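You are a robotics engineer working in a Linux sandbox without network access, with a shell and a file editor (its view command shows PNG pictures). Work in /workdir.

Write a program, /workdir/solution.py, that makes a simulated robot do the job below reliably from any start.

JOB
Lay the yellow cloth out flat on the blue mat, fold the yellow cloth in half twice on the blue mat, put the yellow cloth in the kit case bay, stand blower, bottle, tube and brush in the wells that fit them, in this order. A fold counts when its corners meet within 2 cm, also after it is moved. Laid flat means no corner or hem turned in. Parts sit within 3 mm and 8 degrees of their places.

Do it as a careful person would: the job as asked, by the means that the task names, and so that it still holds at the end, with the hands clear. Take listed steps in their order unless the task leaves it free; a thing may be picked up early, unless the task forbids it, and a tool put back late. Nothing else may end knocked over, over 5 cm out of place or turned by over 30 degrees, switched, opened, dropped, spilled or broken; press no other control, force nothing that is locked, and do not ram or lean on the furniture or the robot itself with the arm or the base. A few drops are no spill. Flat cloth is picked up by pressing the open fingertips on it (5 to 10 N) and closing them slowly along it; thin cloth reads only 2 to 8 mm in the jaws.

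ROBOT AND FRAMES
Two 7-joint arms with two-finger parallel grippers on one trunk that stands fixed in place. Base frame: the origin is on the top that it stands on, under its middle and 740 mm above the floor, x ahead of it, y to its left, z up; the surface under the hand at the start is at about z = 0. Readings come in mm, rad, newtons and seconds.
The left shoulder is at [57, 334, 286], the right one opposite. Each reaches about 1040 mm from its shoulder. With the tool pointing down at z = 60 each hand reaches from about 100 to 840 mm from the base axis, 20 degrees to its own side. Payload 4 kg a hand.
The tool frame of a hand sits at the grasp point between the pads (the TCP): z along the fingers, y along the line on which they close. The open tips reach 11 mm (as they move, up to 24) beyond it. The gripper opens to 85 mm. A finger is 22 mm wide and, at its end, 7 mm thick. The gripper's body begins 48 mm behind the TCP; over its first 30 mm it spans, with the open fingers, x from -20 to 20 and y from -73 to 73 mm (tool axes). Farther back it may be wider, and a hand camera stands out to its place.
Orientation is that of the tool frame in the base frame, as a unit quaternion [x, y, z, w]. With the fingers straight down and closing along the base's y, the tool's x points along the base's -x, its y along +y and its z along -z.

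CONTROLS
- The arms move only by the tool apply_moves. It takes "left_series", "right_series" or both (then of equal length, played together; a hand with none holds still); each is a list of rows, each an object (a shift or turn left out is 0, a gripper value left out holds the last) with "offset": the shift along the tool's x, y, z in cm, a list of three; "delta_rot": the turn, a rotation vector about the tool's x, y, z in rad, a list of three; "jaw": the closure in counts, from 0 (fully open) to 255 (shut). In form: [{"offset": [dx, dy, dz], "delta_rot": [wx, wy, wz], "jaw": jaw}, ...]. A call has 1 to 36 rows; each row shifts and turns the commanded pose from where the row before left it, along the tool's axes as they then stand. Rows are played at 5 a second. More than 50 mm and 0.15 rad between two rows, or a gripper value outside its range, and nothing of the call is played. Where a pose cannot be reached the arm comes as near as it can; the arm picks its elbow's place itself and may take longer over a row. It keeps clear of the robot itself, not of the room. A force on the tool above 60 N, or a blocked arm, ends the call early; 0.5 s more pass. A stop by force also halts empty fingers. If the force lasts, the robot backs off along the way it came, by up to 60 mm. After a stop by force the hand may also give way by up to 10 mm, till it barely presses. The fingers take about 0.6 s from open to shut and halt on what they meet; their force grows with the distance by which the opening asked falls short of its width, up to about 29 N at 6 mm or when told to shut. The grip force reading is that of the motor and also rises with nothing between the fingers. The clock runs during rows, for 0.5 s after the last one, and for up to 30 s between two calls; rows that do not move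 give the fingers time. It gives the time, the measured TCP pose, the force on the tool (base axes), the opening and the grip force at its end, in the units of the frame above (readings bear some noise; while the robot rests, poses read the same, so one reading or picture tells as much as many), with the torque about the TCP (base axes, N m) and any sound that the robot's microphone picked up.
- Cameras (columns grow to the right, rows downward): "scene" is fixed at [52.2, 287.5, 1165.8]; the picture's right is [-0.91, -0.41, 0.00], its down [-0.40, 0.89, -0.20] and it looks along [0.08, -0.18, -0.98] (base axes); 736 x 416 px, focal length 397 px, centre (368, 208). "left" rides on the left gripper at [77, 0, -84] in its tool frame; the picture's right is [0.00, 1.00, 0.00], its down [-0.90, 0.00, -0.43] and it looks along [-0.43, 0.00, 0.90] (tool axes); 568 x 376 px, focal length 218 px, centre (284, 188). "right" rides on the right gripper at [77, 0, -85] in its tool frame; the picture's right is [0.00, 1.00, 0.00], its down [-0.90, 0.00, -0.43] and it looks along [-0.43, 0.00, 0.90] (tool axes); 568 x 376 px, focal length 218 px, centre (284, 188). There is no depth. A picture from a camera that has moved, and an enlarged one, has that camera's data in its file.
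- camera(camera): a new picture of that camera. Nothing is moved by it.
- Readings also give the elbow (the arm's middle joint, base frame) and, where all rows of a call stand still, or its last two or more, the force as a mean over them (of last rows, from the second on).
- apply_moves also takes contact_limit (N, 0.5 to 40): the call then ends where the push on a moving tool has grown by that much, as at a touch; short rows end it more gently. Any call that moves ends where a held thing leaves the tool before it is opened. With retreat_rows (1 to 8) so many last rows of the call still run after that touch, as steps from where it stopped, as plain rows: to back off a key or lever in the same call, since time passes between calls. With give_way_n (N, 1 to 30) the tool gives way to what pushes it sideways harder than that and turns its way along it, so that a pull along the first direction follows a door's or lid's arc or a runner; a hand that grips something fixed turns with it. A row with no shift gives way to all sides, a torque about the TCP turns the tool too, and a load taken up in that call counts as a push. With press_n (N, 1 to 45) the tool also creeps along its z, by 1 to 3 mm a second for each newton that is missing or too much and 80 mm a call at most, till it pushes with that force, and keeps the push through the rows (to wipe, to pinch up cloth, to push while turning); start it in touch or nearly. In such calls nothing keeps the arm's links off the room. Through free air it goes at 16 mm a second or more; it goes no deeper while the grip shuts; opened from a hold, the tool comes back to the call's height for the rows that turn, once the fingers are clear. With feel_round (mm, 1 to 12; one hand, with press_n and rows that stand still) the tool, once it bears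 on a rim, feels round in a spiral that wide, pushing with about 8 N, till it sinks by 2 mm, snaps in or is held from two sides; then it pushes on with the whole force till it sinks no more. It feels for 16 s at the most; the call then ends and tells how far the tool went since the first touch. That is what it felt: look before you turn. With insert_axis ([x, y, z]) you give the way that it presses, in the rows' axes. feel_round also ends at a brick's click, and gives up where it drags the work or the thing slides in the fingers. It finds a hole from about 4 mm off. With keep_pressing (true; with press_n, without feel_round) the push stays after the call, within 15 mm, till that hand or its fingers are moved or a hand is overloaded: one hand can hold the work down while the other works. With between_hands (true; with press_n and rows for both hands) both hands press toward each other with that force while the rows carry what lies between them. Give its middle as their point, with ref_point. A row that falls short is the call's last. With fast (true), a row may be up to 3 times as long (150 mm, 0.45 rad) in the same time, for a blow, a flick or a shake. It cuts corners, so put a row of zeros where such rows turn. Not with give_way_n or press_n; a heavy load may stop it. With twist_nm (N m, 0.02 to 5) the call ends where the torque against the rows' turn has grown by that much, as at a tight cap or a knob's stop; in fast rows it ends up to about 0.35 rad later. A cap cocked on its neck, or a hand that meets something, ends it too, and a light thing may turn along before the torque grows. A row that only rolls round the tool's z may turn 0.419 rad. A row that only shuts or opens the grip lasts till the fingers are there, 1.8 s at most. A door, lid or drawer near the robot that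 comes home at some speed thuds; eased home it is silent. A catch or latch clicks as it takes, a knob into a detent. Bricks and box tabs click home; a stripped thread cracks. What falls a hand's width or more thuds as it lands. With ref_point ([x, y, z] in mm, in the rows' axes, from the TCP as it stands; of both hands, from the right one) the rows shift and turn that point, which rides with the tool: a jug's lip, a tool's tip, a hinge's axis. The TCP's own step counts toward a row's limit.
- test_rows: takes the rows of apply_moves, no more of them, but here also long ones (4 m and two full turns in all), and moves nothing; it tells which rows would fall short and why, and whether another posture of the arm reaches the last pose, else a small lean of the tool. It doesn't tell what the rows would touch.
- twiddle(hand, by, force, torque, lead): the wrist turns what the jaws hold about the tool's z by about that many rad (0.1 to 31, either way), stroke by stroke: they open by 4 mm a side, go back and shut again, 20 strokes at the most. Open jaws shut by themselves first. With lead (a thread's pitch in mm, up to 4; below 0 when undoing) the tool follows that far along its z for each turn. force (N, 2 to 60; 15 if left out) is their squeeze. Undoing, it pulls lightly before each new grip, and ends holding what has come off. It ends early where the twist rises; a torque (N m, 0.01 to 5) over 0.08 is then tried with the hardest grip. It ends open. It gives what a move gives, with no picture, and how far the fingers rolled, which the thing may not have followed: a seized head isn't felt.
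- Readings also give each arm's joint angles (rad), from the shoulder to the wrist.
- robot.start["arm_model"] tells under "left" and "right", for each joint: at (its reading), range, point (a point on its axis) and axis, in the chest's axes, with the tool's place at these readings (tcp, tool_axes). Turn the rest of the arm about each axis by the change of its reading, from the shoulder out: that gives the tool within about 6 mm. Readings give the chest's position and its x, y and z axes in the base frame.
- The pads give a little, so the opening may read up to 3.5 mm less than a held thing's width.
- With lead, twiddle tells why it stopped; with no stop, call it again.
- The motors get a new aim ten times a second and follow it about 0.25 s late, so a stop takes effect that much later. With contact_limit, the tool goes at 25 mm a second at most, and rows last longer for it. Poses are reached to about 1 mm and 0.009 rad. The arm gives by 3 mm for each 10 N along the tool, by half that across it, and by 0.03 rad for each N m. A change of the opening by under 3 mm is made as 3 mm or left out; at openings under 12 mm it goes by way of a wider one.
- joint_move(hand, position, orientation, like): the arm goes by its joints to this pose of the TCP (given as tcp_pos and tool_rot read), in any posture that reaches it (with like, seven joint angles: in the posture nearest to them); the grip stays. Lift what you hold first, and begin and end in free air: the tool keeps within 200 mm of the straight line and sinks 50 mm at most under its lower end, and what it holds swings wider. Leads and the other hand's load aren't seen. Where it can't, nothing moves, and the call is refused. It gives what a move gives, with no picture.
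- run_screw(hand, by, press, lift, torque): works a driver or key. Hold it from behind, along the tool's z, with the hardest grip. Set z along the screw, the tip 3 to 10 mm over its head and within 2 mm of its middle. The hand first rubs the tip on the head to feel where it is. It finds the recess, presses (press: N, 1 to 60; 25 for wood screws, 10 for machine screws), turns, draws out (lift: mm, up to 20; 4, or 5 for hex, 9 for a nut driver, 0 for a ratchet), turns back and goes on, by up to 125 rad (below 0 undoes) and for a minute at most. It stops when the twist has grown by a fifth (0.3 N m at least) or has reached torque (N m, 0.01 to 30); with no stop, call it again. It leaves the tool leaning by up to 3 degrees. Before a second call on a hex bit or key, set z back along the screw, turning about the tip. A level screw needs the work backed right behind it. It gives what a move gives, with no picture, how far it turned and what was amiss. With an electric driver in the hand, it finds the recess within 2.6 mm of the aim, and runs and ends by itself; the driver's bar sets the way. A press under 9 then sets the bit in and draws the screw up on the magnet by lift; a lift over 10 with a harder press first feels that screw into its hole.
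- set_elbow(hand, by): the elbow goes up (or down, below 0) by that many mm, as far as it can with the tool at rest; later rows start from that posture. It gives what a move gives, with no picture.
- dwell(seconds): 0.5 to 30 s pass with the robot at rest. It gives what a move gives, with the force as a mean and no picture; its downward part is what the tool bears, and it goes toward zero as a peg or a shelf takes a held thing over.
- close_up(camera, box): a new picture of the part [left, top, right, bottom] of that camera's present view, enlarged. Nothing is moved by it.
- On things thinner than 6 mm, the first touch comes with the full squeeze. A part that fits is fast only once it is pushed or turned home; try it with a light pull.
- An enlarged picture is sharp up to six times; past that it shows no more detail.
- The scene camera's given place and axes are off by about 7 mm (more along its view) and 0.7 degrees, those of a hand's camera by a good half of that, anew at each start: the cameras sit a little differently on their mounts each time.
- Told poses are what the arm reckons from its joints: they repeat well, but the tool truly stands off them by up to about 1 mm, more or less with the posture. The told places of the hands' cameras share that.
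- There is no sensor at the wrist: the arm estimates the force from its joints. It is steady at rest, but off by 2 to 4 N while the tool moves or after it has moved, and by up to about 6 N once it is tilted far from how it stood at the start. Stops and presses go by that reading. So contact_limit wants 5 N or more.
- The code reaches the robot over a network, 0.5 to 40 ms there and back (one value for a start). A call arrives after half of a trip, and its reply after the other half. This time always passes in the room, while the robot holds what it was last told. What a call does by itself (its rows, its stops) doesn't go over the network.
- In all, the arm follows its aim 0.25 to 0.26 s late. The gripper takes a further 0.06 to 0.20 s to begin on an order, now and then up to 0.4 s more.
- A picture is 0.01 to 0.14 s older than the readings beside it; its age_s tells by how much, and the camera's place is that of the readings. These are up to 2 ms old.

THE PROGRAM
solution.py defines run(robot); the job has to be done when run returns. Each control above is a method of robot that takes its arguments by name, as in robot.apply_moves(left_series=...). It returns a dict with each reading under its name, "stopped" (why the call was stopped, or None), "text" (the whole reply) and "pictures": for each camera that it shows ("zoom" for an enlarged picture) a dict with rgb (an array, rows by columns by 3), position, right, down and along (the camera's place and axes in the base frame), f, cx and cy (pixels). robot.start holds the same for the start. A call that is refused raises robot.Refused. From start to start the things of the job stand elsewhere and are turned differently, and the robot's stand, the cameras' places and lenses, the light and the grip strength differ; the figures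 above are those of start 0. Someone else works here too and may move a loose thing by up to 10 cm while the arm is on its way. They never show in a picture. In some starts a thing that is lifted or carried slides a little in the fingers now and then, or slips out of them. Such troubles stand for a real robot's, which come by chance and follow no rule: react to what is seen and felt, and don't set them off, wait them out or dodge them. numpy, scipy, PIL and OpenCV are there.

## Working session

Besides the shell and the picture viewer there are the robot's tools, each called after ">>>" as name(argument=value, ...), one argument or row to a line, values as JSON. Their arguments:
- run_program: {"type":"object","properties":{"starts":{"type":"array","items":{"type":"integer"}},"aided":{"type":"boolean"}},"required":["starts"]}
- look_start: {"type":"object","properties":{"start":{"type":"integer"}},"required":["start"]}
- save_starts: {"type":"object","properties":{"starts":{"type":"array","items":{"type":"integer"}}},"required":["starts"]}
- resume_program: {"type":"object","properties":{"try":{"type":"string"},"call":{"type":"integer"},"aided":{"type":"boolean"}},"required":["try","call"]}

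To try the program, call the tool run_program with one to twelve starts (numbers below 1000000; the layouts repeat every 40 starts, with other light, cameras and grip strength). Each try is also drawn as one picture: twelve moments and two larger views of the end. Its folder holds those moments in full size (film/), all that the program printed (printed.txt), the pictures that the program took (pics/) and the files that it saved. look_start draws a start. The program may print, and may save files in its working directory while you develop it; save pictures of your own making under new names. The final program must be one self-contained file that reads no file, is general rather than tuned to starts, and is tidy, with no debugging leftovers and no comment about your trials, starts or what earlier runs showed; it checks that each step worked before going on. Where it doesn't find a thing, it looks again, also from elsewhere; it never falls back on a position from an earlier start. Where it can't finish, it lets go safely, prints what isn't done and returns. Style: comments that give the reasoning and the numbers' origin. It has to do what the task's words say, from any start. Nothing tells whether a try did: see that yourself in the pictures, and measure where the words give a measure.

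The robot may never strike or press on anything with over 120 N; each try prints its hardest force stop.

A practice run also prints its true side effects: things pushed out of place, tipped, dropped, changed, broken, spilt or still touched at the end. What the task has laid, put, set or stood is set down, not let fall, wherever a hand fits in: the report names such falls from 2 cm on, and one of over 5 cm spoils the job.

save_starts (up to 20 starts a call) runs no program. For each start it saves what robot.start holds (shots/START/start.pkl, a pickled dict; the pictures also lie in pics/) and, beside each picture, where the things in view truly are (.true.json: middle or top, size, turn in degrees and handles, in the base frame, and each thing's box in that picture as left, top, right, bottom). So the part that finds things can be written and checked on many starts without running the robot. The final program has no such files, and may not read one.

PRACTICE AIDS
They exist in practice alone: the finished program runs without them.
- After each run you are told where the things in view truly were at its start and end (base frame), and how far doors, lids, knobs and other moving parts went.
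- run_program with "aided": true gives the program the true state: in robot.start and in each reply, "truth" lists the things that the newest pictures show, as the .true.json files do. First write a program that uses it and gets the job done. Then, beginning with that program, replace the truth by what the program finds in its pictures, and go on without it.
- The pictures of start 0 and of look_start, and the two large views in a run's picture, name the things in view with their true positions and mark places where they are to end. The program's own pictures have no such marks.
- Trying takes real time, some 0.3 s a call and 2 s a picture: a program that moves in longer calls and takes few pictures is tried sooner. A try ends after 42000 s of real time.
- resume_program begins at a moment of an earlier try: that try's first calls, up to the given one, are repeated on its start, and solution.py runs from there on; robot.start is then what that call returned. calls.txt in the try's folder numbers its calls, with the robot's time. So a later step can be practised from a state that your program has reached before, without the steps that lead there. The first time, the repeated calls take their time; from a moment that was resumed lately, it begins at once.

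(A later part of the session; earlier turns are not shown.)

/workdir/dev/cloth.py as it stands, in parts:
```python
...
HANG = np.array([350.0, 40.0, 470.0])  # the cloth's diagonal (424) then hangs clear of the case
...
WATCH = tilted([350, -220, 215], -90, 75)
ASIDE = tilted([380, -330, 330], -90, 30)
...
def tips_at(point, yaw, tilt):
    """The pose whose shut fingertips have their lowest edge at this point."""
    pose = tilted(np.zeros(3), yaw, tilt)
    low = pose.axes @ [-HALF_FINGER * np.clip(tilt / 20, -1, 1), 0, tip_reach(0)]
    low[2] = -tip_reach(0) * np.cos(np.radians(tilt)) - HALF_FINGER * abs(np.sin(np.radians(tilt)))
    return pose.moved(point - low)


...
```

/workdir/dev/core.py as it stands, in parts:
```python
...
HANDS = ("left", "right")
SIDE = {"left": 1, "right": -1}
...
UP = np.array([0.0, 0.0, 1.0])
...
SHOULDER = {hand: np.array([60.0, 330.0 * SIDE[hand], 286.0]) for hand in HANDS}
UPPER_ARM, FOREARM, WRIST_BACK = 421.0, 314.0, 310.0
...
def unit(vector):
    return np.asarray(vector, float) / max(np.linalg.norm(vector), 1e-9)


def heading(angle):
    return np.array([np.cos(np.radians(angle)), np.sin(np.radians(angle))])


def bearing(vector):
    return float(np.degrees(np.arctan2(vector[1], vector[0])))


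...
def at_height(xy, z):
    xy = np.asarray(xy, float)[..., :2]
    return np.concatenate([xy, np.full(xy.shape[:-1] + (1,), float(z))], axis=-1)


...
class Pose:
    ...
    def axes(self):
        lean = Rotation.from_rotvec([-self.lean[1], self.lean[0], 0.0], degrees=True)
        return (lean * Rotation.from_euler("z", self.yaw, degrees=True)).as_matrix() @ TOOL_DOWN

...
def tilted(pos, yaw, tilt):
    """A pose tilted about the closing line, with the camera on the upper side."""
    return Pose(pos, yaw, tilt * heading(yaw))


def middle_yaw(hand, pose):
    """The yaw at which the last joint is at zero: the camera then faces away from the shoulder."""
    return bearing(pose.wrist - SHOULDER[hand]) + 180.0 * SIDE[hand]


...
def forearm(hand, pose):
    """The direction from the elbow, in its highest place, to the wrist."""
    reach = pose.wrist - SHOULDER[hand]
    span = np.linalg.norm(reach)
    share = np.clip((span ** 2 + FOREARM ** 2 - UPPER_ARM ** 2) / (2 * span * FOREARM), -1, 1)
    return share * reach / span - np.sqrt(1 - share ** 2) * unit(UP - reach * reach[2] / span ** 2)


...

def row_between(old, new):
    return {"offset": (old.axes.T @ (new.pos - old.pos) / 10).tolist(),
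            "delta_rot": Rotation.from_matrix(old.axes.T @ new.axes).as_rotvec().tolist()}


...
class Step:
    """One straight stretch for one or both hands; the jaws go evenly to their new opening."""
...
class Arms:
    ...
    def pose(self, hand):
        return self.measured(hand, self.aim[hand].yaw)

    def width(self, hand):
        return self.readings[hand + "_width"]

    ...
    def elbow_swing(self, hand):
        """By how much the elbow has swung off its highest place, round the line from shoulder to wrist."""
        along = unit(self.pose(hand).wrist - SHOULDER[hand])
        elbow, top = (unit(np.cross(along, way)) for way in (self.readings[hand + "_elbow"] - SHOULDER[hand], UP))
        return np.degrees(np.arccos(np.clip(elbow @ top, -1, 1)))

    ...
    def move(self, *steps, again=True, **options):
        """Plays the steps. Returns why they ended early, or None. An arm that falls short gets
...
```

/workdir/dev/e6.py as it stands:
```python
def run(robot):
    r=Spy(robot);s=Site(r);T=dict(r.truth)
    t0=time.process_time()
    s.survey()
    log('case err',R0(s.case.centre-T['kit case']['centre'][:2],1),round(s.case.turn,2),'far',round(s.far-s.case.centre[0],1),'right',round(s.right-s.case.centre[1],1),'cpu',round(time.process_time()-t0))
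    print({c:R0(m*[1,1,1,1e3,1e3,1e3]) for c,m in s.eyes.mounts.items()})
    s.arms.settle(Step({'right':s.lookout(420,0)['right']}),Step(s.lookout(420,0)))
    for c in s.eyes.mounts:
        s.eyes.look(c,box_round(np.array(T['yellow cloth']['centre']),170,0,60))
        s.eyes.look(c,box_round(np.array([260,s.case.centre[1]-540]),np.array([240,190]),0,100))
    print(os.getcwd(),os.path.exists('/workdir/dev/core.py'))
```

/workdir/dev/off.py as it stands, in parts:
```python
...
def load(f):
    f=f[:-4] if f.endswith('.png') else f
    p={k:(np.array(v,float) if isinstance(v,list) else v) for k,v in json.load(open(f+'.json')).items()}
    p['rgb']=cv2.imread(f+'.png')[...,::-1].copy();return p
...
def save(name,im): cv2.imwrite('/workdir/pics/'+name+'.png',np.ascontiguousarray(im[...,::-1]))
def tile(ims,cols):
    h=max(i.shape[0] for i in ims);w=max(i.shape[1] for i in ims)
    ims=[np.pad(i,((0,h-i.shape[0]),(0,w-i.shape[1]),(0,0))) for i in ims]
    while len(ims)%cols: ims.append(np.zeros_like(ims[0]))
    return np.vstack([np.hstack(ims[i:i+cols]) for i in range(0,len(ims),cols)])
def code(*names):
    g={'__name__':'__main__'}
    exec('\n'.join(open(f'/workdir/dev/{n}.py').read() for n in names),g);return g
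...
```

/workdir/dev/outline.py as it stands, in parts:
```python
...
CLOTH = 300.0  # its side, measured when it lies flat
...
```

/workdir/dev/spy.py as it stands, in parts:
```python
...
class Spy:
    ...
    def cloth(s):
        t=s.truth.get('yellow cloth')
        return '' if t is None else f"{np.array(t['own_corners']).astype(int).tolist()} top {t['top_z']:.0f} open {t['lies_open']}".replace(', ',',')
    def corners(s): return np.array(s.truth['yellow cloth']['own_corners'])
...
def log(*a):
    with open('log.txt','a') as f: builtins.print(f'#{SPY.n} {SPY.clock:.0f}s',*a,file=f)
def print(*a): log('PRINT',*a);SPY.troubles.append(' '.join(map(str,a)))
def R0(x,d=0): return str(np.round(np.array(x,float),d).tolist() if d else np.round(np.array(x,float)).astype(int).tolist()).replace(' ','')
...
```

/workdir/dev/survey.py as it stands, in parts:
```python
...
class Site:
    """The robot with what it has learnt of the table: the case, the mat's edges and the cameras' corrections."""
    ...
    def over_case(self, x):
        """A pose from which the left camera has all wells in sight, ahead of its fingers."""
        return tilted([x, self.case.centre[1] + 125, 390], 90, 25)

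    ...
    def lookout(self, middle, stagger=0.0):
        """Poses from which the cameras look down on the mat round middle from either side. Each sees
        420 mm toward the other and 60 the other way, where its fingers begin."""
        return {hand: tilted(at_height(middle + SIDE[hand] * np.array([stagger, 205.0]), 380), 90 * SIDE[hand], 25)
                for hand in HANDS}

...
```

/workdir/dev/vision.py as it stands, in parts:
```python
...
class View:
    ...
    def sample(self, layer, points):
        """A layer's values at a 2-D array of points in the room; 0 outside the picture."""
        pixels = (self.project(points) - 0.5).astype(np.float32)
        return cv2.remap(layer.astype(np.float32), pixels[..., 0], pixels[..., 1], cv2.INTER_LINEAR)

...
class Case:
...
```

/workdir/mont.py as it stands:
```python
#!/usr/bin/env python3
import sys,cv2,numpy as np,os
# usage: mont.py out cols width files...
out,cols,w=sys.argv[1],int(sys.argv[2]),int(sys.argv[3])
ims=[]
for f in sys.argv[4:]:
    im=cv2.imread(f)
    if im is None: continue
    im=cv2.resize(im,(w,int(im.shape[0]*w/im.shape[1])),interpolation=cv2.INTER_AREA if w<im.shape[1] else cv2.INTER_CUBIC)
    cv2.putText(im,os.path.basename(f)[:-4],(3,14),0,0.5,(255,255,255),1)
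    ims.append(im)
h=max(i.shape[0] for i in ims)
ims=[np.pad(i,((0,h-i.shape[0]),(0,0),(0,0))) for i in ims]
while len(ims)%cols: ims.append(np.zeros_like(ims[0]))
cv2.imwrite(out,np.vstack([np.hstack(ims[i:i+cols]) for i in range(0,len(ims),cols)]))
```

```bash
cd /workdir; for s in 20 7; do echo == $s; ./lg 016_start$s; done; python3 mont.py pics/a.png 7 215 runs/016_start{0,9,20,7}/o0[1-7].png
```

```text
== 20
#60 49s CLEARED
#72 58s sides [[267,215],[49,108]] 18.2
#72 58s STAGE 0 [[276,-119,11],[251,-23,7],[356,127,3],[249,-24,64]] top 69 open 0.21
#72 58s corner [240,-26,24] 30.0 [0,0]
#75 70s pinch {'left': (5.3, '[0,1,10]')}
#99 100s tips [(285, (5.7)), (249, (3.8)), (263, (3.3))]
#102 115s snatch 285 3.8 52 [306,84,205] -82 1.7
#103 119s level 268 [2.0, 1.7]
#117 134s sides [[274,246],[274,313]] 43.7
#117 134s STAGE 0 [[300,69,3],[220,-113,11],[460,62,1],[217,193,32]] top 35 open 0.53
#117 134s spread 236 faces -56 to 0
#123 141s pinch {'left': (2.0, '[0,-1,6]'), 'right': (2.0, '[1,-2,8]')}
#124 146s hanging [2.0, 1.7]
#132 161s    ! ['left hand out of reach, approached as far as the arm can: row 1']
#140 166s sides [[300,309],[314,301]] 10.1
#140 166s STAGE 0 [[195,-148,1],[505,-128,11],[498,164,1],[197,159,6]] top 14 open 0.95
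#140 166s spread 300 faces 90 to 0
#146 174s pinch {'left': (2.0, '[3,3,7]'), 'right': (2.0, '[-2,0,3]')}
#147 181s hanging [2.0, 2.0]
#162 197s sides [[310,307],[304,310]] 14.1
#162 197s STAGE 0 [[197,202,1],[204,-109,11],[507,-110,1],[491,193,6]] top 11 open 0.96
#162 197s spread 301 faces -90 to 180
#168 205s pinch {'left': (2.0, '[0,-1,6]'), 'right': (1.7, '[-1,-2,6]')}
#169 212s hanging [2.0, 1.7]
#177 226s    ! ['left hand out of reach, approached as far as the arm can: row 1']
#185 231s sides [[310,311],[302,317]] 8.5
#185 231s STAGE 0 [[517,221,1],[204,199,4],[217,-106,1],[524,-89,11]] top 11 open 0.97
#185 231s corner [223,181,26] 30.0 [12,1]
#188 245s pinch {'left': (2.3, '[-1,1,8]')}
#190 250s    ! ['left hand out of reach, approached as far as the arm can: row 12 (row 12: joint 1 at its end ; short by 4.0 mm and 0.017 rad)']
#191 251s    ! ['left hand out of reach, approached as far as the arm can: row 1']
#192 254s    ! ['right hand out of reach, approached as far as the arm can: row 1']
#193 254s    ! ['left hand out of reach, approached as far as the arm can: row 2 (row 2: joint 1 at its end ; short by 14.0 mm and 0.07 rad)']
#193 254s PRINT Trying again: a move ended early: left hand out of reach, approached as far as the arm can: row 2 (row 2: joint 1 at its end ; short b
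#196 260s    ! ['left hand out of reach, approached as far as the arm can: row 1 (row 1: joint 1 at its end ; short by 5.0 mm and 0.07 rad)']
#197 260s    ! ['left hand out of reach, approached as far as the arm can: row 1']
#198 261s    ! ['left hand out of reach, approached as far as the arm can: row 2 (row 2: joint 1 at its end ; short by 4.0 mm and 0.07 rad)']
#205 274s    ! ['left hand out of reach, approached as far as the arm can: row 1']
#213 279s sides [[150,145],[134,125]] 24.4
#213 279s STAGE 0 [[343,147,1],[339,166,25],[294,146,7],[364,6,1]] top 53 open 0.21
#213 279s corner [323,120,24] 30.0 [0,0]
#216 287s pinch {'left': (2.6, '[0,-1,6]')}
#240 319s tips [(274, (8.1)), (241, (3.8)), (271, (3.7)), (262, (3.4)), (230, (1.9)), (229, (1.3)), (220, (0.3))]
#242 339s snatch 274 6.7 95 [338,-32,228] -82 2.0
#243 343s    ! ['right hand out of reach, approached as far as the arm can: row 12 (row 12: joint 1 at its end ; short by 11.0 mm and 0.052 rad)']
#244 344s    ! ['left hand out of reach, approached as far as the arm can: row 1']
#245 345s    ! ['right hand out of reach, approached as far as the arm can: row 1']
#246 346s    ! ['right hand out of reach, approached as far as the arm can: row 2 (row 2: joint 1 at its end ; short by 11.0 mm and 0.052 rad)']
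#246 346s PRINT Trying again: a move ended early: right hand out of reach, approached as far as the arm can: row 2 (row 2: joint 1 at its end ; short 
#247 348s    ! ['right hand out of reach, approached as far as the arm can: row 4 (row 4: joint 1 at its end ; short by 8.0 mm and 0.017 rad)']
#248 349s    ! ['left hand out of reach, approached as far as the arm can: row 1']
#249 349s    ! ['right hand out of reach, approached as far as the arm can: row 1']
#250 350s    ! ['right hand out of reach, approached as far as the arm can: row 2 (row 2: joint 1 at its end ; short by 9.0 mm and 0.0 rad)']
#255 366s    ! ['right hand out of reach, approached as far as the arm can: row 1']
#267 376s sides [[99,117],[152,125]] 21.7
#267 376s STAGE 0 [[397,30,13],[329,27,35],[303,76,44],[378,38,36]] top 54 open 0.17
#267 376s corner [351,52,24] 30.0 [0,0]
#268 378s    ! ['right hand out of reach, approached as far as the arm can: row 1']
#271 390s pinch {'left': (4.0, '[1,1,11]')}
#295 422s tips [(277, (8.1)), (313, (7.1)), (297, (6.1)), (265, (5.8)), (302, (5.7)), (305, (4.8)), (322, (3.9)), (242, (3.2)), (267, (3.2)), (223, (2
#297 431s snatch 277 5.3 93 [331,-29,224] -82 0.0
#300 452s snatch 313 4.3 96 [370,-30,187] -82 0.0
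#303 470s snatch 297 2.6 97 [372,-31,204] -82 2.0
#304 474s    ! ['right hand out of reach, approached as far as the arm can: row 12 (row 12: joint 1 at its end ; short by 6.0 mm and 0.035 rad)']
#305 476s    ! ['left hand out of reach, approached as far as the arm can: row 1']
#306 476s    ! ['right hand out of reach, approached as far as the arm can: row 1']
#307 477s    ! ['right hand out of reach, approached as far as the arm can: row 2 (row 2: joint 1 at its end ; short by 5.0 mm and 0.035 rad)']
#307 477s PRINT Trying again: a move ended early: right hand out of reach, approached as far as the arm can: row 2 (row 2: joint 1 at its end ; short 
#308 479s    ! ['right hand out of reach, approached as far as the arm can: row 4 (row 4: joint 1 at its end ; short by 12.0 mm and 0.0 rad)']
#309 480s    ! ['left hand out of reach, approached as far as the arm can: row 1']
#310 481s    ! ['right hand out of reach, approached as far as the arm can: row 1']
#311 482s    ! ['right hand out of reach, approached as far as the arm can: row 2 (row 2: joint 1 at its end ; short by 11.0 mm and 0.0 rad)']
<run_path>.Trouble: the cloth didn't come to lie as it should
== 7
#288 178s CLEARED
#300 188s sides [[283,222],[101,109]] 35.1
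#300 188s STAGE 0 [[188,-117,23],[144,-30,5],[210,137,2],[99,-32,5]] top 53 open 0.27
#300 188s corner [162,130,26] 30.0 [12,-3]
#303 196s pinch {'left': (1.6, '[0,0,10]')}
#327 226s tips [(305, (3.9)), (265, (3.9)), (289, (3.5)), (340, (3.5)), (311, (3.0))]
#330 256s snatch 305 2.0 65 [343,-4,187] -82 2.0
#331 260s level 282 [1.6, 2.0]
#338 275s    ! ['left hand out of reach, approached as far as the arm can: row 1']
#346 280s sides [[325,321],[261,325]] 29.1
#346 280s STAGE 0 [[195,-254,1],[314,-75,7],[192,179,4],[362,-5,5]] top 23 open 0.54
#346 280s spread 298 faces -35 to 0
#352 287s pinch {'left': (2.0, '[1,-1,6]'), 'right': (2.0, '[0,-1,5]')}
#353 292s hanging [1.6, 2.0]
#368 308s sides [[300,311],[311,295]] 8.7
#368 308s STAGE 0 [[447,-145,1],[157,-130,2],[159,183,1],[469,149,1]] top 17 open 0.93
#368 308s spread 306 faces 83 to 180
#374 318s pinch {'left': (1.6, '[-1,2,7]'), 'right': (2.0, '[1,1,4]')}
#375 324s hanging [1.6, 2.0]
#383 343s    ! ['left hand out of reach, approached as far as the arm can: row 1']
#384 346s    ! ['right hand out of reach, approached as far as the arm can: row 1']
#392 351s sides [[304,312],[304,312]] 29.2
#392 351s STAGE 0 [[481,159,1],[472,-146,3],[165,-150,1],[221,124,1]] top 8 open 0.96
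#392 351s spread 300 faces -2 to 0
#398 357s pinch {'left': (2.0, '[2,0,6]'), 'right': (2.0, '[1,2,4]')}
#399 362s hanging [2.0, 2.0]
#414 378s sides [[303,310],[291,280]] 20.8
#414 378s STAGE 0 [[460,150,1],[455,-155,1],[182,-164,1],[208,111,1]] top 20 open 0.89
#414 378s corner [442,131,24] 30.0 [0,0]
#417 391s pinch {'left': (2.0, '[-2,0,6]')}
#441 422s tips [(309, (7.1)), (284, (2.8)), (326, (1.9))]
#444 446s snatch 309 6.4 73 [346,-12,185] -82 2.0
#445 450s level 285 [1.6, 2.0]
#452 466s    ! ['left hand out of reach, approached as far as the arm can: row 1']
#460 471s sides [[398,338],[62,183]] 47.9
#460 471s STAGE 0 [[164,158,1],[274,-109,1],[248,-248,5],[217,-98,13]] top 22 open 0.37
#460 471s corner [157,-123,24] 30.0 [0,0]
#463 479s pinch {'left': (10.0, '[1,1,10]')}
#487 509s tips [(267, (6.8)), (237, (4.8)), (231, (2.8)), (218, (0.4))]
#490 536s snatch 267 8.4 72 [386,5,229] -66 1.6
#491 542s level 243 [3.2, 1.6]
#498 553s    ! ['left hand out of reach, approached as far as the arm can: row 1']
#506 558s sides [[238,234],[129,49]] 72.9
#506 558s STAGE 0 [[165,-114,11],[165,43,26],[223,59,1],[183,68,18]] top 52 open 0.18
#506 558s corner [156,101,26] 30.0 [-10,-7]
#509 572s pinch {'left': (7.2, '[1,0,11]')}
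#533 602s tips [(287, (7.7)), (267, (6.2)), (242, (2.1))]
#535 627s snatch 287 7.6 70 [377,-2,207] -82 2.4
#536 631s level 263 [2.8, 2.4]
#538 635s    ! ['right hand out of reach, approached as far as the arm can: row 16 (row 16: joint 1 at its end ; short by 9.0 mm and 0.0 rad)']
#539 636s    ! ['left hand out of reach, approached as far as the arm can: row 1']
#540 637s    ! ['right hand out of reach, approached as far as the arm can: row 1']
#541 638s    ! ['right hand out of reach, approached as far as the arm can: row 2 (row 2: joint 1 at its end ; short by 17.0 mm and 0.017 rad)']
#541 638s PRINT Trying again: a move ended early: right hand out of reach, approached as far as the arm can: row 2 (row 2: joint 1 at its end ; short 
<run_path>.Trouble: the cloth didn't come to lie as it should
```

View /workdir/pics/a.png

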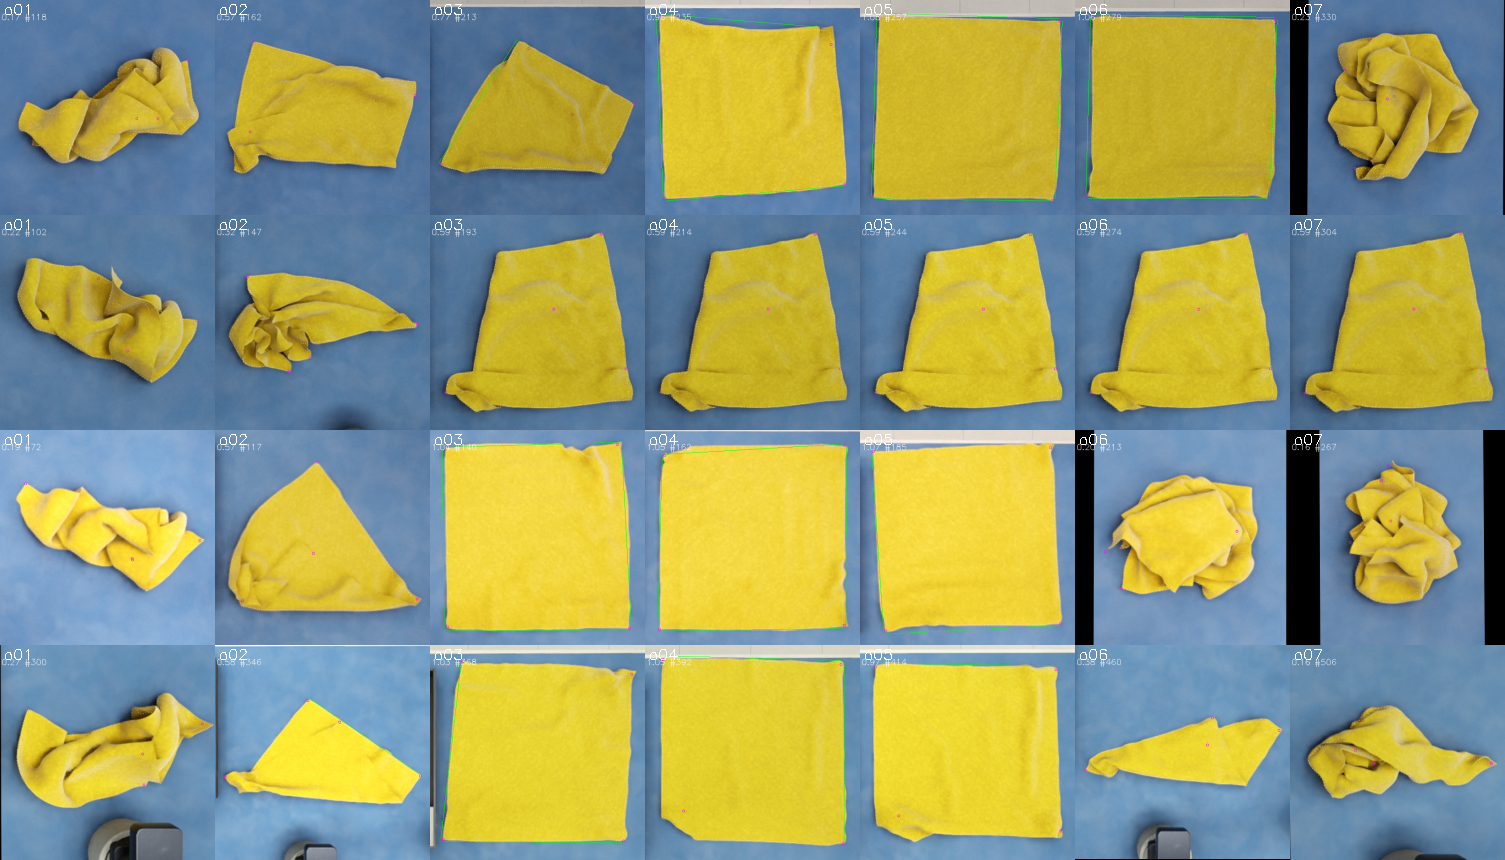

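```bash
cd /workdir; python3 -c "
import pickle,numpy as np
s=pickle.load(open('shots/0/start.pkl','rb'))
for h in ('left','right'):
  m=s['arm_model'][h]
  print(h,{k:v for k,v in m.items() if k!='joints'})
  for j in m['joints']: print('  ',j)
" | cut -c1-250; grep -h "elbow" runs/016_start{6,20}/log.txt | head -24 | tr '\n' ';'
```

```text
left {'at': [-0.6531, 0.62553, -1.28125, 1.66609, 0.61697, 1.32436, 2.40541], 'range': [[-3.05433, 3.05433], [-2.19911, 2.19911], [-3.05433, 3.05433], [0.03491, 2.53073], [-3.05433, 3.05433], [-2.04204, 2.04204], [-3.05433, 3.05433]], 'point': [[60.0
#0 0s elbow left 46;#1 3s elbow now 3;#46 30s elbow right 54;#47 33s elbow now 6;#144 120s elbow right 70;#145 123s elbow now 18;#157 140s elbow right 45;#158 142s elbow now 16;#194 215s elbow left 104;#195 219s elbow now 18;#199 221s elbow left 52;#200 224s elbow now 20;#211 226s elbow right 8;#212 227s elbow now 8;#229 234s elbow left 50;#230 237s elbow now 16;#258 247s elbow left 52;#259 249s elbow now 20;#287 259s elbow left 52;#288 261s elbow now 21;#316 271s elbow left 51;#317 274s elbow now 17;#345 284s elbow left 51;#346 286s elbow now 20;Traceback (most recent call last):
  File "<string>", line 7, in <module>
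    for j in m['joints']: print('  ',j)
             ~^^^^^^^^^^
KeyError: 'joints'
```

```bash
cd /workdir
python3 -c "
import pickle,numpy as np
np.set_printoptions(precision=3,suppress=True)
s=pickle.load(open('shots/0/start.pkl','rb'))
print([k for k in s])
for h in ('left','right'):
  m=s['arm_model'][h]
  print(h,list(m))
  for k in ('point','axis','tcp','tool_axes'): print(k,np.round(np.array(m[k],float),2).tolist())
" | cut -c1-420
```

```text
['stopped', 'text', 'clock', 'left_tcp_pos', 'left_tool_rot', 'left_ft_force', 'left_wrist_torque', 'left_width', 'left_finger_force', 'left_joint angles', 'left_elbow', 'right_tcp_pos', 'right_tool_rot', 'right_ft_force', 'right_wrist_torque', 'right_width', 'right_finger_force', 'right_joint angles', 'right_elbow', 'chest position', 'chest axes', 'pictures', 'arm_model']
left ['at', 'range', 'point', 'axis', 'slides', 'tcp', 'tool_axes']
point [[60.0, 330.0, -128.3], [56.7, 334.3, 0.0], [150.7, 414.2, 170.6], [245.7, 484.6, 344.7], [392.6, 344.4, 297.5], [468.6, 275.2, 271.7], [468.6, 275.1, 104.2]]
axis [[0.0, 0.0, -1.0], [-0.61, 0.79, 0.0], [0.46, 0.36, 0.81], [0.44, 0.7, -0.56], [0.72, -0.65, -0.24], [0.67, 0.74, 0.0], [0.0, -0.0, -1.0]]
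tcp [468.6, 275.0, -37.8]
tool_axes [[-1.0, 0.0, -0.0], [0.0, 1.0, -0.0], [0.0, -0.0, -1.0]]
right ['at', 'range', 'point', 'axis', 'slides', 'tcp', 'tool_axes']
point [[60.0, -330.0, -128.3], [61.7, -335.1, 0.0], [152.9, -310.8, 188.2], [238.0, -275.7, 377.4], [380.1, -137.3, 313.0], [454.2, -69.3, 279.7], [454.4, -69.2, 112.2]]
axis [[0.0, 0.0, 1.0], [-0.32, 0.95, 0.0], [-0.42, -0.14, -0.89], [-0.62, 0.76, 0.17], [-0.7, -0.64, 0.31], [-0.68, 0.74, -0.0], [-0.0, 0.0, 1.0]]
tcp [454.8, -69.2, -29.8]
tool_axes [[-1.0, -0.0, -0.0], [-0.0, 1.0, 0.0], [0.0, 0.0, -1.0]]
```

```bash
cd /workdir; python3 - <<'EOF'
p='/workdir/dev/core.py';s=open(p).read()
s=s.replace('''def row_between(''','''def plain_posture(hand, pose):
    """The seven joint angles, roughly, at which the arm takes this pose within one upright plane."""
    azimuth, lower, tool = bearing(pose.wrist - SHOULDER[hand]), forearm(hand, pose), pose.axes[:, 2]
    upper, hinge = unit(pose.wrist - FOREARM * lower - SHOULDER[hand]), at_height(heading(azimuth + 90), 0)

    def angle(first, second, axis):
        return np.degrees(np.arctan2(np.cross(first, second) @ axis, first @ second))

    bend = unit(np.cross(lower, tool))
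    return np.array([-SIDE[hand] * azimuth, angle(UP, upper, hinge), 0, angle(upper, lower, hinge),
                     SIDE[hand] * angle(hinge, bend, lower), angle(lower, tool, bend),
                     SIDE[hand] * (middle_yaw(hand, pose) - pose.yaw)])


def row_between(''')
open(p,'w').write(s)
EOF
cat > dev/e12.py <<'EOF'
def reset(s,h):
    a=s.arms;p=a.pose(h);t=SPY.clock
    try:
        r=s.robot.joint_move(hand=h,position=p.pos.tolist(),orientation=Rotation.from_matrix(p.axes).as_quat().tolist(),like=np.radians(plain_posture(h,p)).tolist());a.readings.update(r);a.aim[h]=a.pose(h)
    except s.robot.Refused as e: log('refused',e)
    show(s,f'reset {h} {SPY.clock-t:.1f}s {R0(a.pose(h).pos-p.pos,1)}',[h])
def show(s,t,hands=HANDS):
    a=s.arms;log(t,*[f"{h[0]} {R0(np.degrees(a.readings[h+'_joint angles']))} nom {R0(plain_posture(h,a.pose(h)))} sw {a.elbow_swing(h):.0f}" for h in hands])
@guarded
def run(r):
    s=Site(r);a=s.arms;s.case=Case(np.array([345.,360]),0);a.raise_elbows=lambda x:None
    def go(t,poses,**k): a.move(Step(poses),Step(rows=2),again=False);show(s,t)
    show(s,'start');reset(s,'left');reset(s,'right')
    m=np.array([363,50])
    go('over',{**s.lookout(m,60),'left':s.over_case(323)})
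    for st in(-90,90): go('look',s.lookout([320,40],st))
    a.move(Step(rows=10,poses=dict(a.aim)));show(s,'rest')
    reset(s,'left');reset(s,'right')
    go('look',s.lookout([320,40],-90))
    go('corner',{'left':tilted([340,-60,190],200,0),'right':ASIDE})
    go('hang',{'left':tips_at(HANG,285,0),'right':WATCH})
    go('hang',{'left':tips_at(HANG,-15,0)})
    go('hang',{'left':tips_at(HANG,120,0)})
    for x,z in((560,335),(220,200),(480,200),(125,310),(480,200)): go(f'pair {x} {z}',{h:tips_at([x,50+140*SIDE[h],z],90*SIDE[h],0) for h in HANDS})
    go('over',{**s.lookout(m,60),'left':s.over_case(323)})
    w=[]
    for j in(75,60,50,42,36,30,23,15,9,0):
        a.move(Step(jaws={'left':j,'right':j},rows=2),Step(rows=1));w.append((j,a.width('left'),a.width('right')))
    log(w)
EOF
./mk core vision survey outline hang cloth parts spy e12
```

```text
(no output)
```

>>> run_program(
  starts=[0],
)

```text
start 0: the program ran to its end; ended at 68 s after 30 calls; force stops 0; side effects: none; picture: runs/017_start0/film.png
truly, at the start (base frame, mm): yellow cloth middle [319.0, 46.0, 21.0], its own corners [[385.0, -47.0, 1.0], [312.0, 16.0, 10.0], [334.0, 154.0, 1.0], [312.0, -10.0, 38.0]], 19% lying open; blue mat top [235.0, 60.0, 0.0], turned 90.0 degrees; kit case bay top [377.0, 360.0, 4.0], turned 90.0 degrees; air blower middle [400.0, -134.0, 58.0], turned 28.0 degrees; lens fluid bottle middle [97.0, -131.0, 40.0], turned -44.0 degrees; swab tube middle [237.0, -161.0, 40.0], turned 1.0 degrees; lens brush middle [224.0, -102.0, 37.0], turned 115.0 degrees; kit case middle [345.0, 360.0, 14.0], turned 90.0 degrees
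truly, at the end (base frame, mm): yellow cloth middle [319.0, 46.0, 21.0], its own corners [[385.0, -47.0, 1.0], [312.0, 16.0, 10.0], [334.0, 154.0, 1.0], [312.0, -10.0, 38.0]], 19% lying open; blue mat top [235.0, 60.0, 0.0], turned 90.0 degrees; kit case bay top [377.0, 360.0, 4.0], turned 90.0 degrees; air blower middle [400.0, -134.0, 58.0], turned 28.0 degrees; lens fluid bottle middle [97.0, -131.0, 40.0], turned -44.0 degrees; swab tube middle [237.0, -161.0, 40.0], turned 1.0 degrees; lens brush middle [224.0, -102.0, 37.0], turned 115.0 degrees; kit case middle [345.0, 360.0, 14.0], turned 90.0 degrees; brown shipping box lid flap middle [315.0, 643.0, 2.0], turned to 0.0 degrees (shut 90.0, open 0.0)
truly, parts that move: brown shipping box lid flap turns from 90 (shut) to 0 (open) degrees: 0 at the start, 0 to 0 on the way, 0 at the end
ok 68s stages  troubles 0
```

```bash
cd /workdir; cut -c1-230 runs/017_start0/log.txt
```

```text
#0 0s start l [-37,36,-73,96,35,76,138] nom [8,18,0,97,0,66,172] sw 42 r [19,27,-23,84,10,72,138] nom [33,25,0,84,0,71,147] sw 13
#1 4s reset left 3.9s [0.0,-0.3,-0.3] l [6,18,-2,97,1,66,171] nom [8,18,0,97,0,66,172] sw 2
#2 6s reset right 1.6s [0.2,-0.1,-0.1] r [32,25,-3,84,1,71,146] nom [33,25,0,84,0,71,147] sw 3
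#3 9s over l [-28,10,24,86,-20,104,142] nom [-48,10,0,85,-17,103,138] sw 5 r [20,-9,8,107,-24,78,82] nom [10,-9,0,106,-25,79,80] sw 3
#4 11s look l [-13,-19,1,113,-24,92,105] nom [-15,-19,0,113,-24,92,105] sw 2 r [17,5,13,93,-27,81,90] nom [5,6,0,92,-25,81,85] sw 0
#5 13s look l [-9,6,-2,92,-24,86,100] nom [-7,6,0,92,-25,86,97] sw 1 r [22,-20,7,114,-22,80,77] nom [11,-19,0,114,-25,82,79] sw 6
#6 15s rest l [-9,6,-2,92,-25,86,100] nom [-7,6,0,92,-25,86,97] sw 1 r [22,-20,7,114,-22,80,78] nom [11,-19,0,113,-25,82,79] sw 6
#7 16s reset left 0.7s [0.0,0.0,0.0] l [-9,6,-2,92,-25,86,100] nom [-7,6,0,92,-25,86,97] sw 1
#8 17s reset right 1.1s [0.0,0.0,0.0] r [13,-19,1,114,-25,81,81] nom [11,-19,0,113,-25,82,79] sw 2
#9 19s look l [-12,-19,2,113,-23,92,104] nom [-15,-19,0,113,-24,92,105] sw 3 r [11,6,7,93,-26,81,89] nom [5,6,0,92,-25,81,85] sw 0
#10 23s corner l [-87,-55,-96,88,-54,86,-28] nom [55,29,0,90,0,61,-74] sw 64 r [-9,8,20,102,-29,87,125] nom [-26,8,0,101,-27,85,116] sw 2
#11 26s hang l [-103,-26,-108,51,-28,118,-125] nom [45,16,0,52,0,112,-150] sw 45 r [-24,41,12,127,-56,89,174] nom [-33,41,0,126,-55,82,123] sw 7
#13 35s hang l [-121,-18,-151,52,-9,112,160] nom [45,16,0,52,0,111,150] sw 17 r [-24,41,12,127,-56,89,174] nom [-33,41,0,126,-55,82,123] sw 7
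#14 39s hang l [-109,-21,-127,51,-19,114,33] nom [45,16,0,52,0,111,15] sw 31 r [-24,41,12,127,-56,89,174] nom [-33,41,0,126,-55,82,123] sw 7
#15 42s pair 560 335 l [-146,-34,-136,57,-23,97,92] nom [16,29,0,58,0,93,74] sw 31 r [36,36,24,48,-14,98,72] nom [26,36,0,47,0,97,64] sw 15
#16 45s pair 220 200 l [-102,8,-142,129,5,57,46] nom [41,-7,0,130,0,58,49] sw 3 r [69,3,14,120,-1,57,35] nom [56,3,0,120,0,57,34] sw 0
#17 47s pair 480 200 l [-134,-28,-135,93,-21,68,94] nom [18,23,0,94,0,64,71] sw 24 r [45,29,24,86,-12,68,71] nom [30,28,0,86,0,67,60] sw 11
#18 50s pair 125 310 l [-101,22,-167,118,5,84,22] nom [65,-22,0,118,0,84,25] sw 4 r [78,-8,3,109,0,79,15] nom [75,-8,0,109,0,79,15] sw 2
#19 52s pair 480 200 l [-135,-28,-136,93,-21,68,94] nom [18,23,0,94,0,64,71] sw 24 r [46,29,25,86,-13,68,72] nom [30,28,0,86,0,67,60] sw 12
#20 55s    ! ['left hand out of reach, approached as far as the arm can: row 8 (row 8: joint 1, 6 at its end (1 is at the shoulder); short by 5.0 mm and 0.0 rad)']
#20 55s over l [-175,-28,-93,85,-33,117,168] nom [-47,10,0,86,-17,102,136] sw 43 r [41,-11,25,107,-20,76,77] nom [11,-9,0,106,-25,79,79] sw 9
#30 68s [(75, 75.2, 75.2), (60, 60.5, 60.1), (50, 50.4, 49.9), (42, 42.5, 42.0), (36, 36.1, 36.1), (30, 29.9, 29.9), (23, 23.1, 22.9), (15, 15.2, 14.7), (9, 9.2, 7.9), (0, 0.0, 0.0)]
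```

```bash
cd /workdir/dev; cat > t9.py <<'EOF'
# corner close-ups of looks: t9.py run/oNN ...
from off import *
import pickle,sys
G=code('core','vision')
ims=[]
for f in sys.argv[1:]:
    d=pickle.load(open(f'/workdir/runs/{f}.pkl','rb'));t=d[-1];V=[G['View'](*v) for v in d[:-1]]
    C=np.array(t['own_corners']);C=C[np.argsort([G['bearing'](c[:2]-C[:,:2].mean(0)) for c in C])]
    for c in C:
        m=c[:2]+25*G['unit'](C[:,:2].mean(0)-c[:2]);pts=G['grid'](m-45,m+45,.5)[::-1,::-1]
        v=min(V,key=lambda v:np.linalg.norm(v.position[:2]-c[:2]))
        im=np.dstack([v.sample(v.picture['rgb'][...,k],G['at_height'](pts,1)) for k in range(3)]);im=np.ascontiguousarray(np.clip((im-60)*1.35,0,255).astype(np.uint8))
        cv2.putText(im,f'{f[4:]} z{c[2]:.0f}',(2,12),0,.4,(255,0,0),1);ims.append(im)
save('b',tile(ims,8))
EOF
python3 t9.py 016_start20/o03 016_start20/o04 016_start20/o05 016_start0/o04 016_start0/o05 016_start0/o06 016_start7/o03 016_start7/o04
```

```text
(no output)
```

View /workdir/pics/b.png

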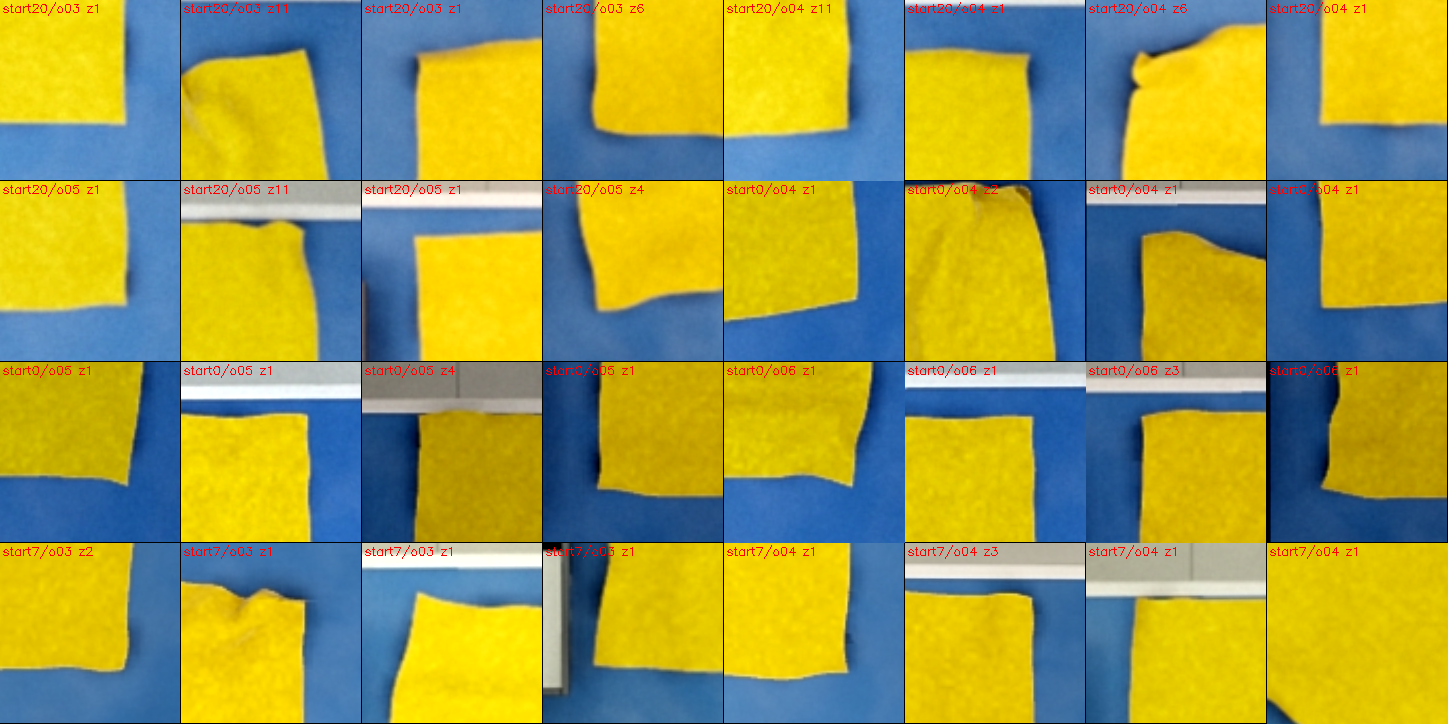

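```bash
cd /workdir; grep -l "left the tool" runs/*/printed.txt runs/*/log.txt | tr '\n' ' '; echo; for f in $(grep -l "left the tool" runs/01[3-5]*/printed.txt); do echo $f; grep -B1 -m2 "left the tool" $f | cut -c1-130; done; grep -h " hold \| grip " runs/016_start{6,9,20,7}/log.txt | cut -c1-110 | head -40; grep -h "PRINT" runs/016_start7/log.txt | head -5 | cut -c1-200
```

```text
runs/007_start6/printed.txt runs/011_start14/printed.txt runs/013_start22/printed.txt runs/015_start18/printed.txt runs/015_start6/printed.txt runs/016_start14/log.txt 
runs/013_start22/printed.txt
#89 145s pinch {'left': (7.8, 6.9), 'right': (1.5, 5.3)}
[#90 146s] ['stopped in row 2 (left hand): the held thing left the tool; the commanded pose is now the measured one']
#90 146s TROUBLE a move ended early: stopped in row 2 (left hand): the held thing left the tool; the commanded pose is now the mea
runs/015_start18/printed.txt
#81 113s pinch {'left': (1.2, 7.1)}
[#83 118s] ['stopped in row 10 (left hand): the held thing left the tool; the commanded pose is now the measured one']
--
    raise Trouble(f"a move ended early: {cause}")
<run_path>.Trouble: a move ended early: stopped in row 10 (left hand): the held thing left the tool; the commanded pose is now the
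runs/015_start6/printed.txt
#93 133s pinch {'left': (1.6, 7.1)}
[#95 138s] ['stopped in row 15 (left hand): the held thing left the tool; the commanded pose is now the measured one']
--
    raise Trouble(f"a move ended early: {cause}")
<run_path>.Trouble: a move ended early: stopped in row 15 (left hand): the held thing left the tool; the commanded pose is now the
#52 39s grip 29.6 17.1
#56 42s hold [30.0,52.0,-0.0] 0.67 -> [30.0,54.0,-0.0] 0.68 true err[0.2,-1.1,0.4]
#67 56s grip 45.6 6.9
#95 79s grip 23.2 16.6
#99 83s hold [30.0,52.0,-0.0] 0.72 -> [31.7,51.8,0.1] 0.74 true err[0.6,-1.0,0.1]
#131 104s grip 45.2 6.4
#135 107s hold [40.0,54.0,-0.0] 0.56 -> [40.0,56.0,1.2] 0.59 true err[0.2,0.9,0.7]
#51 39s grip 23.1 20.4
#55 42s hold [30.0,52.0,0.0] 0.68 -> [31.0,50.5,1.0] 0.71 true err[0.6,-0.3,-0.6]
#66 55s grip 15.5 12.9
#70 58s hold [30.0,55.0,-0.0] 0.71 -> [36.5,54.5,-0.3] 0.76 true err[-0.3,-0.4,-0.7]
#81 73s grip 45.1 6.3
#85 78s hold [30.0,54.0,-0.0] 0.72 -> [30.0,56.0,1.0] 0.79 true err[0.7,-0.6,0.4]
#51 38s grip 44.6 7.0
#55 42s hold [30.0,54.0,0.0] 0.77 -> [30.5,55.2,0.6] 0.79 true err[-0.2,-0.1,0.2]
#101 67s grip 23.2 34.7
#153 113s grip 29.6 21.2
#157 117s hold [40.0,52.0,-0.0] 0.35 -> [39.7,51.5,0.4] 0.35 true err[-0.4,-1.0,-0.7]
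#210 131s grip 22.8 33.7
#214 134s hold [30.0,52.0,-0.0] 0.54 -> [30.7,50.5,0.5] 0.56 true err[0.8,-1.4,-0.5]
#278 166s grip 16.0 32.8
#283 172s hold [30.0,55.0,-0.0] 0.64 -> [33.5,57.5,-0.6] 0.66 true err[1.7,1.9,0.7]
#54 40s PRINT Trying again: a move ended early: right hand out of reach, approached as far as the arm can: row 2 (row 2: joint 1, 7 at its end (1 is at the shoulder); short by 10.0 mm and 0.0 rad)
#81 53s PRINT Trying again: a move ended early: right hand out of reach, approached as far as the arm can: row 2 (row 2: joint 1, 6 at its end (1 is at the shoulder); short by 14.0 mm and 0.0 rad)
#104 72s PRINT Trying again: a move ended early: right hand out of reach, approached as far as the arm can: row 2 (row 2: joint 1, 7 at its end (1 is at the shoulder); short by 5.0 mm and 0.017 rad)
#107 75s PRINT While setting a thing aside: a move ended early: right hand out of reach, approached as far as the arm can: row 2 (row 2: joint 1, 7 at its end (1 is at the shoulder); short by 19.0 mm 
#133 96s PRINT Trying again: a move ended early: right hand out of reach, approached as far as the arm can: row 2 (row 2: joint 1, 7 at its end (1 is at the shoulder); short by 5.0 mm and 0.017 rad)
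```

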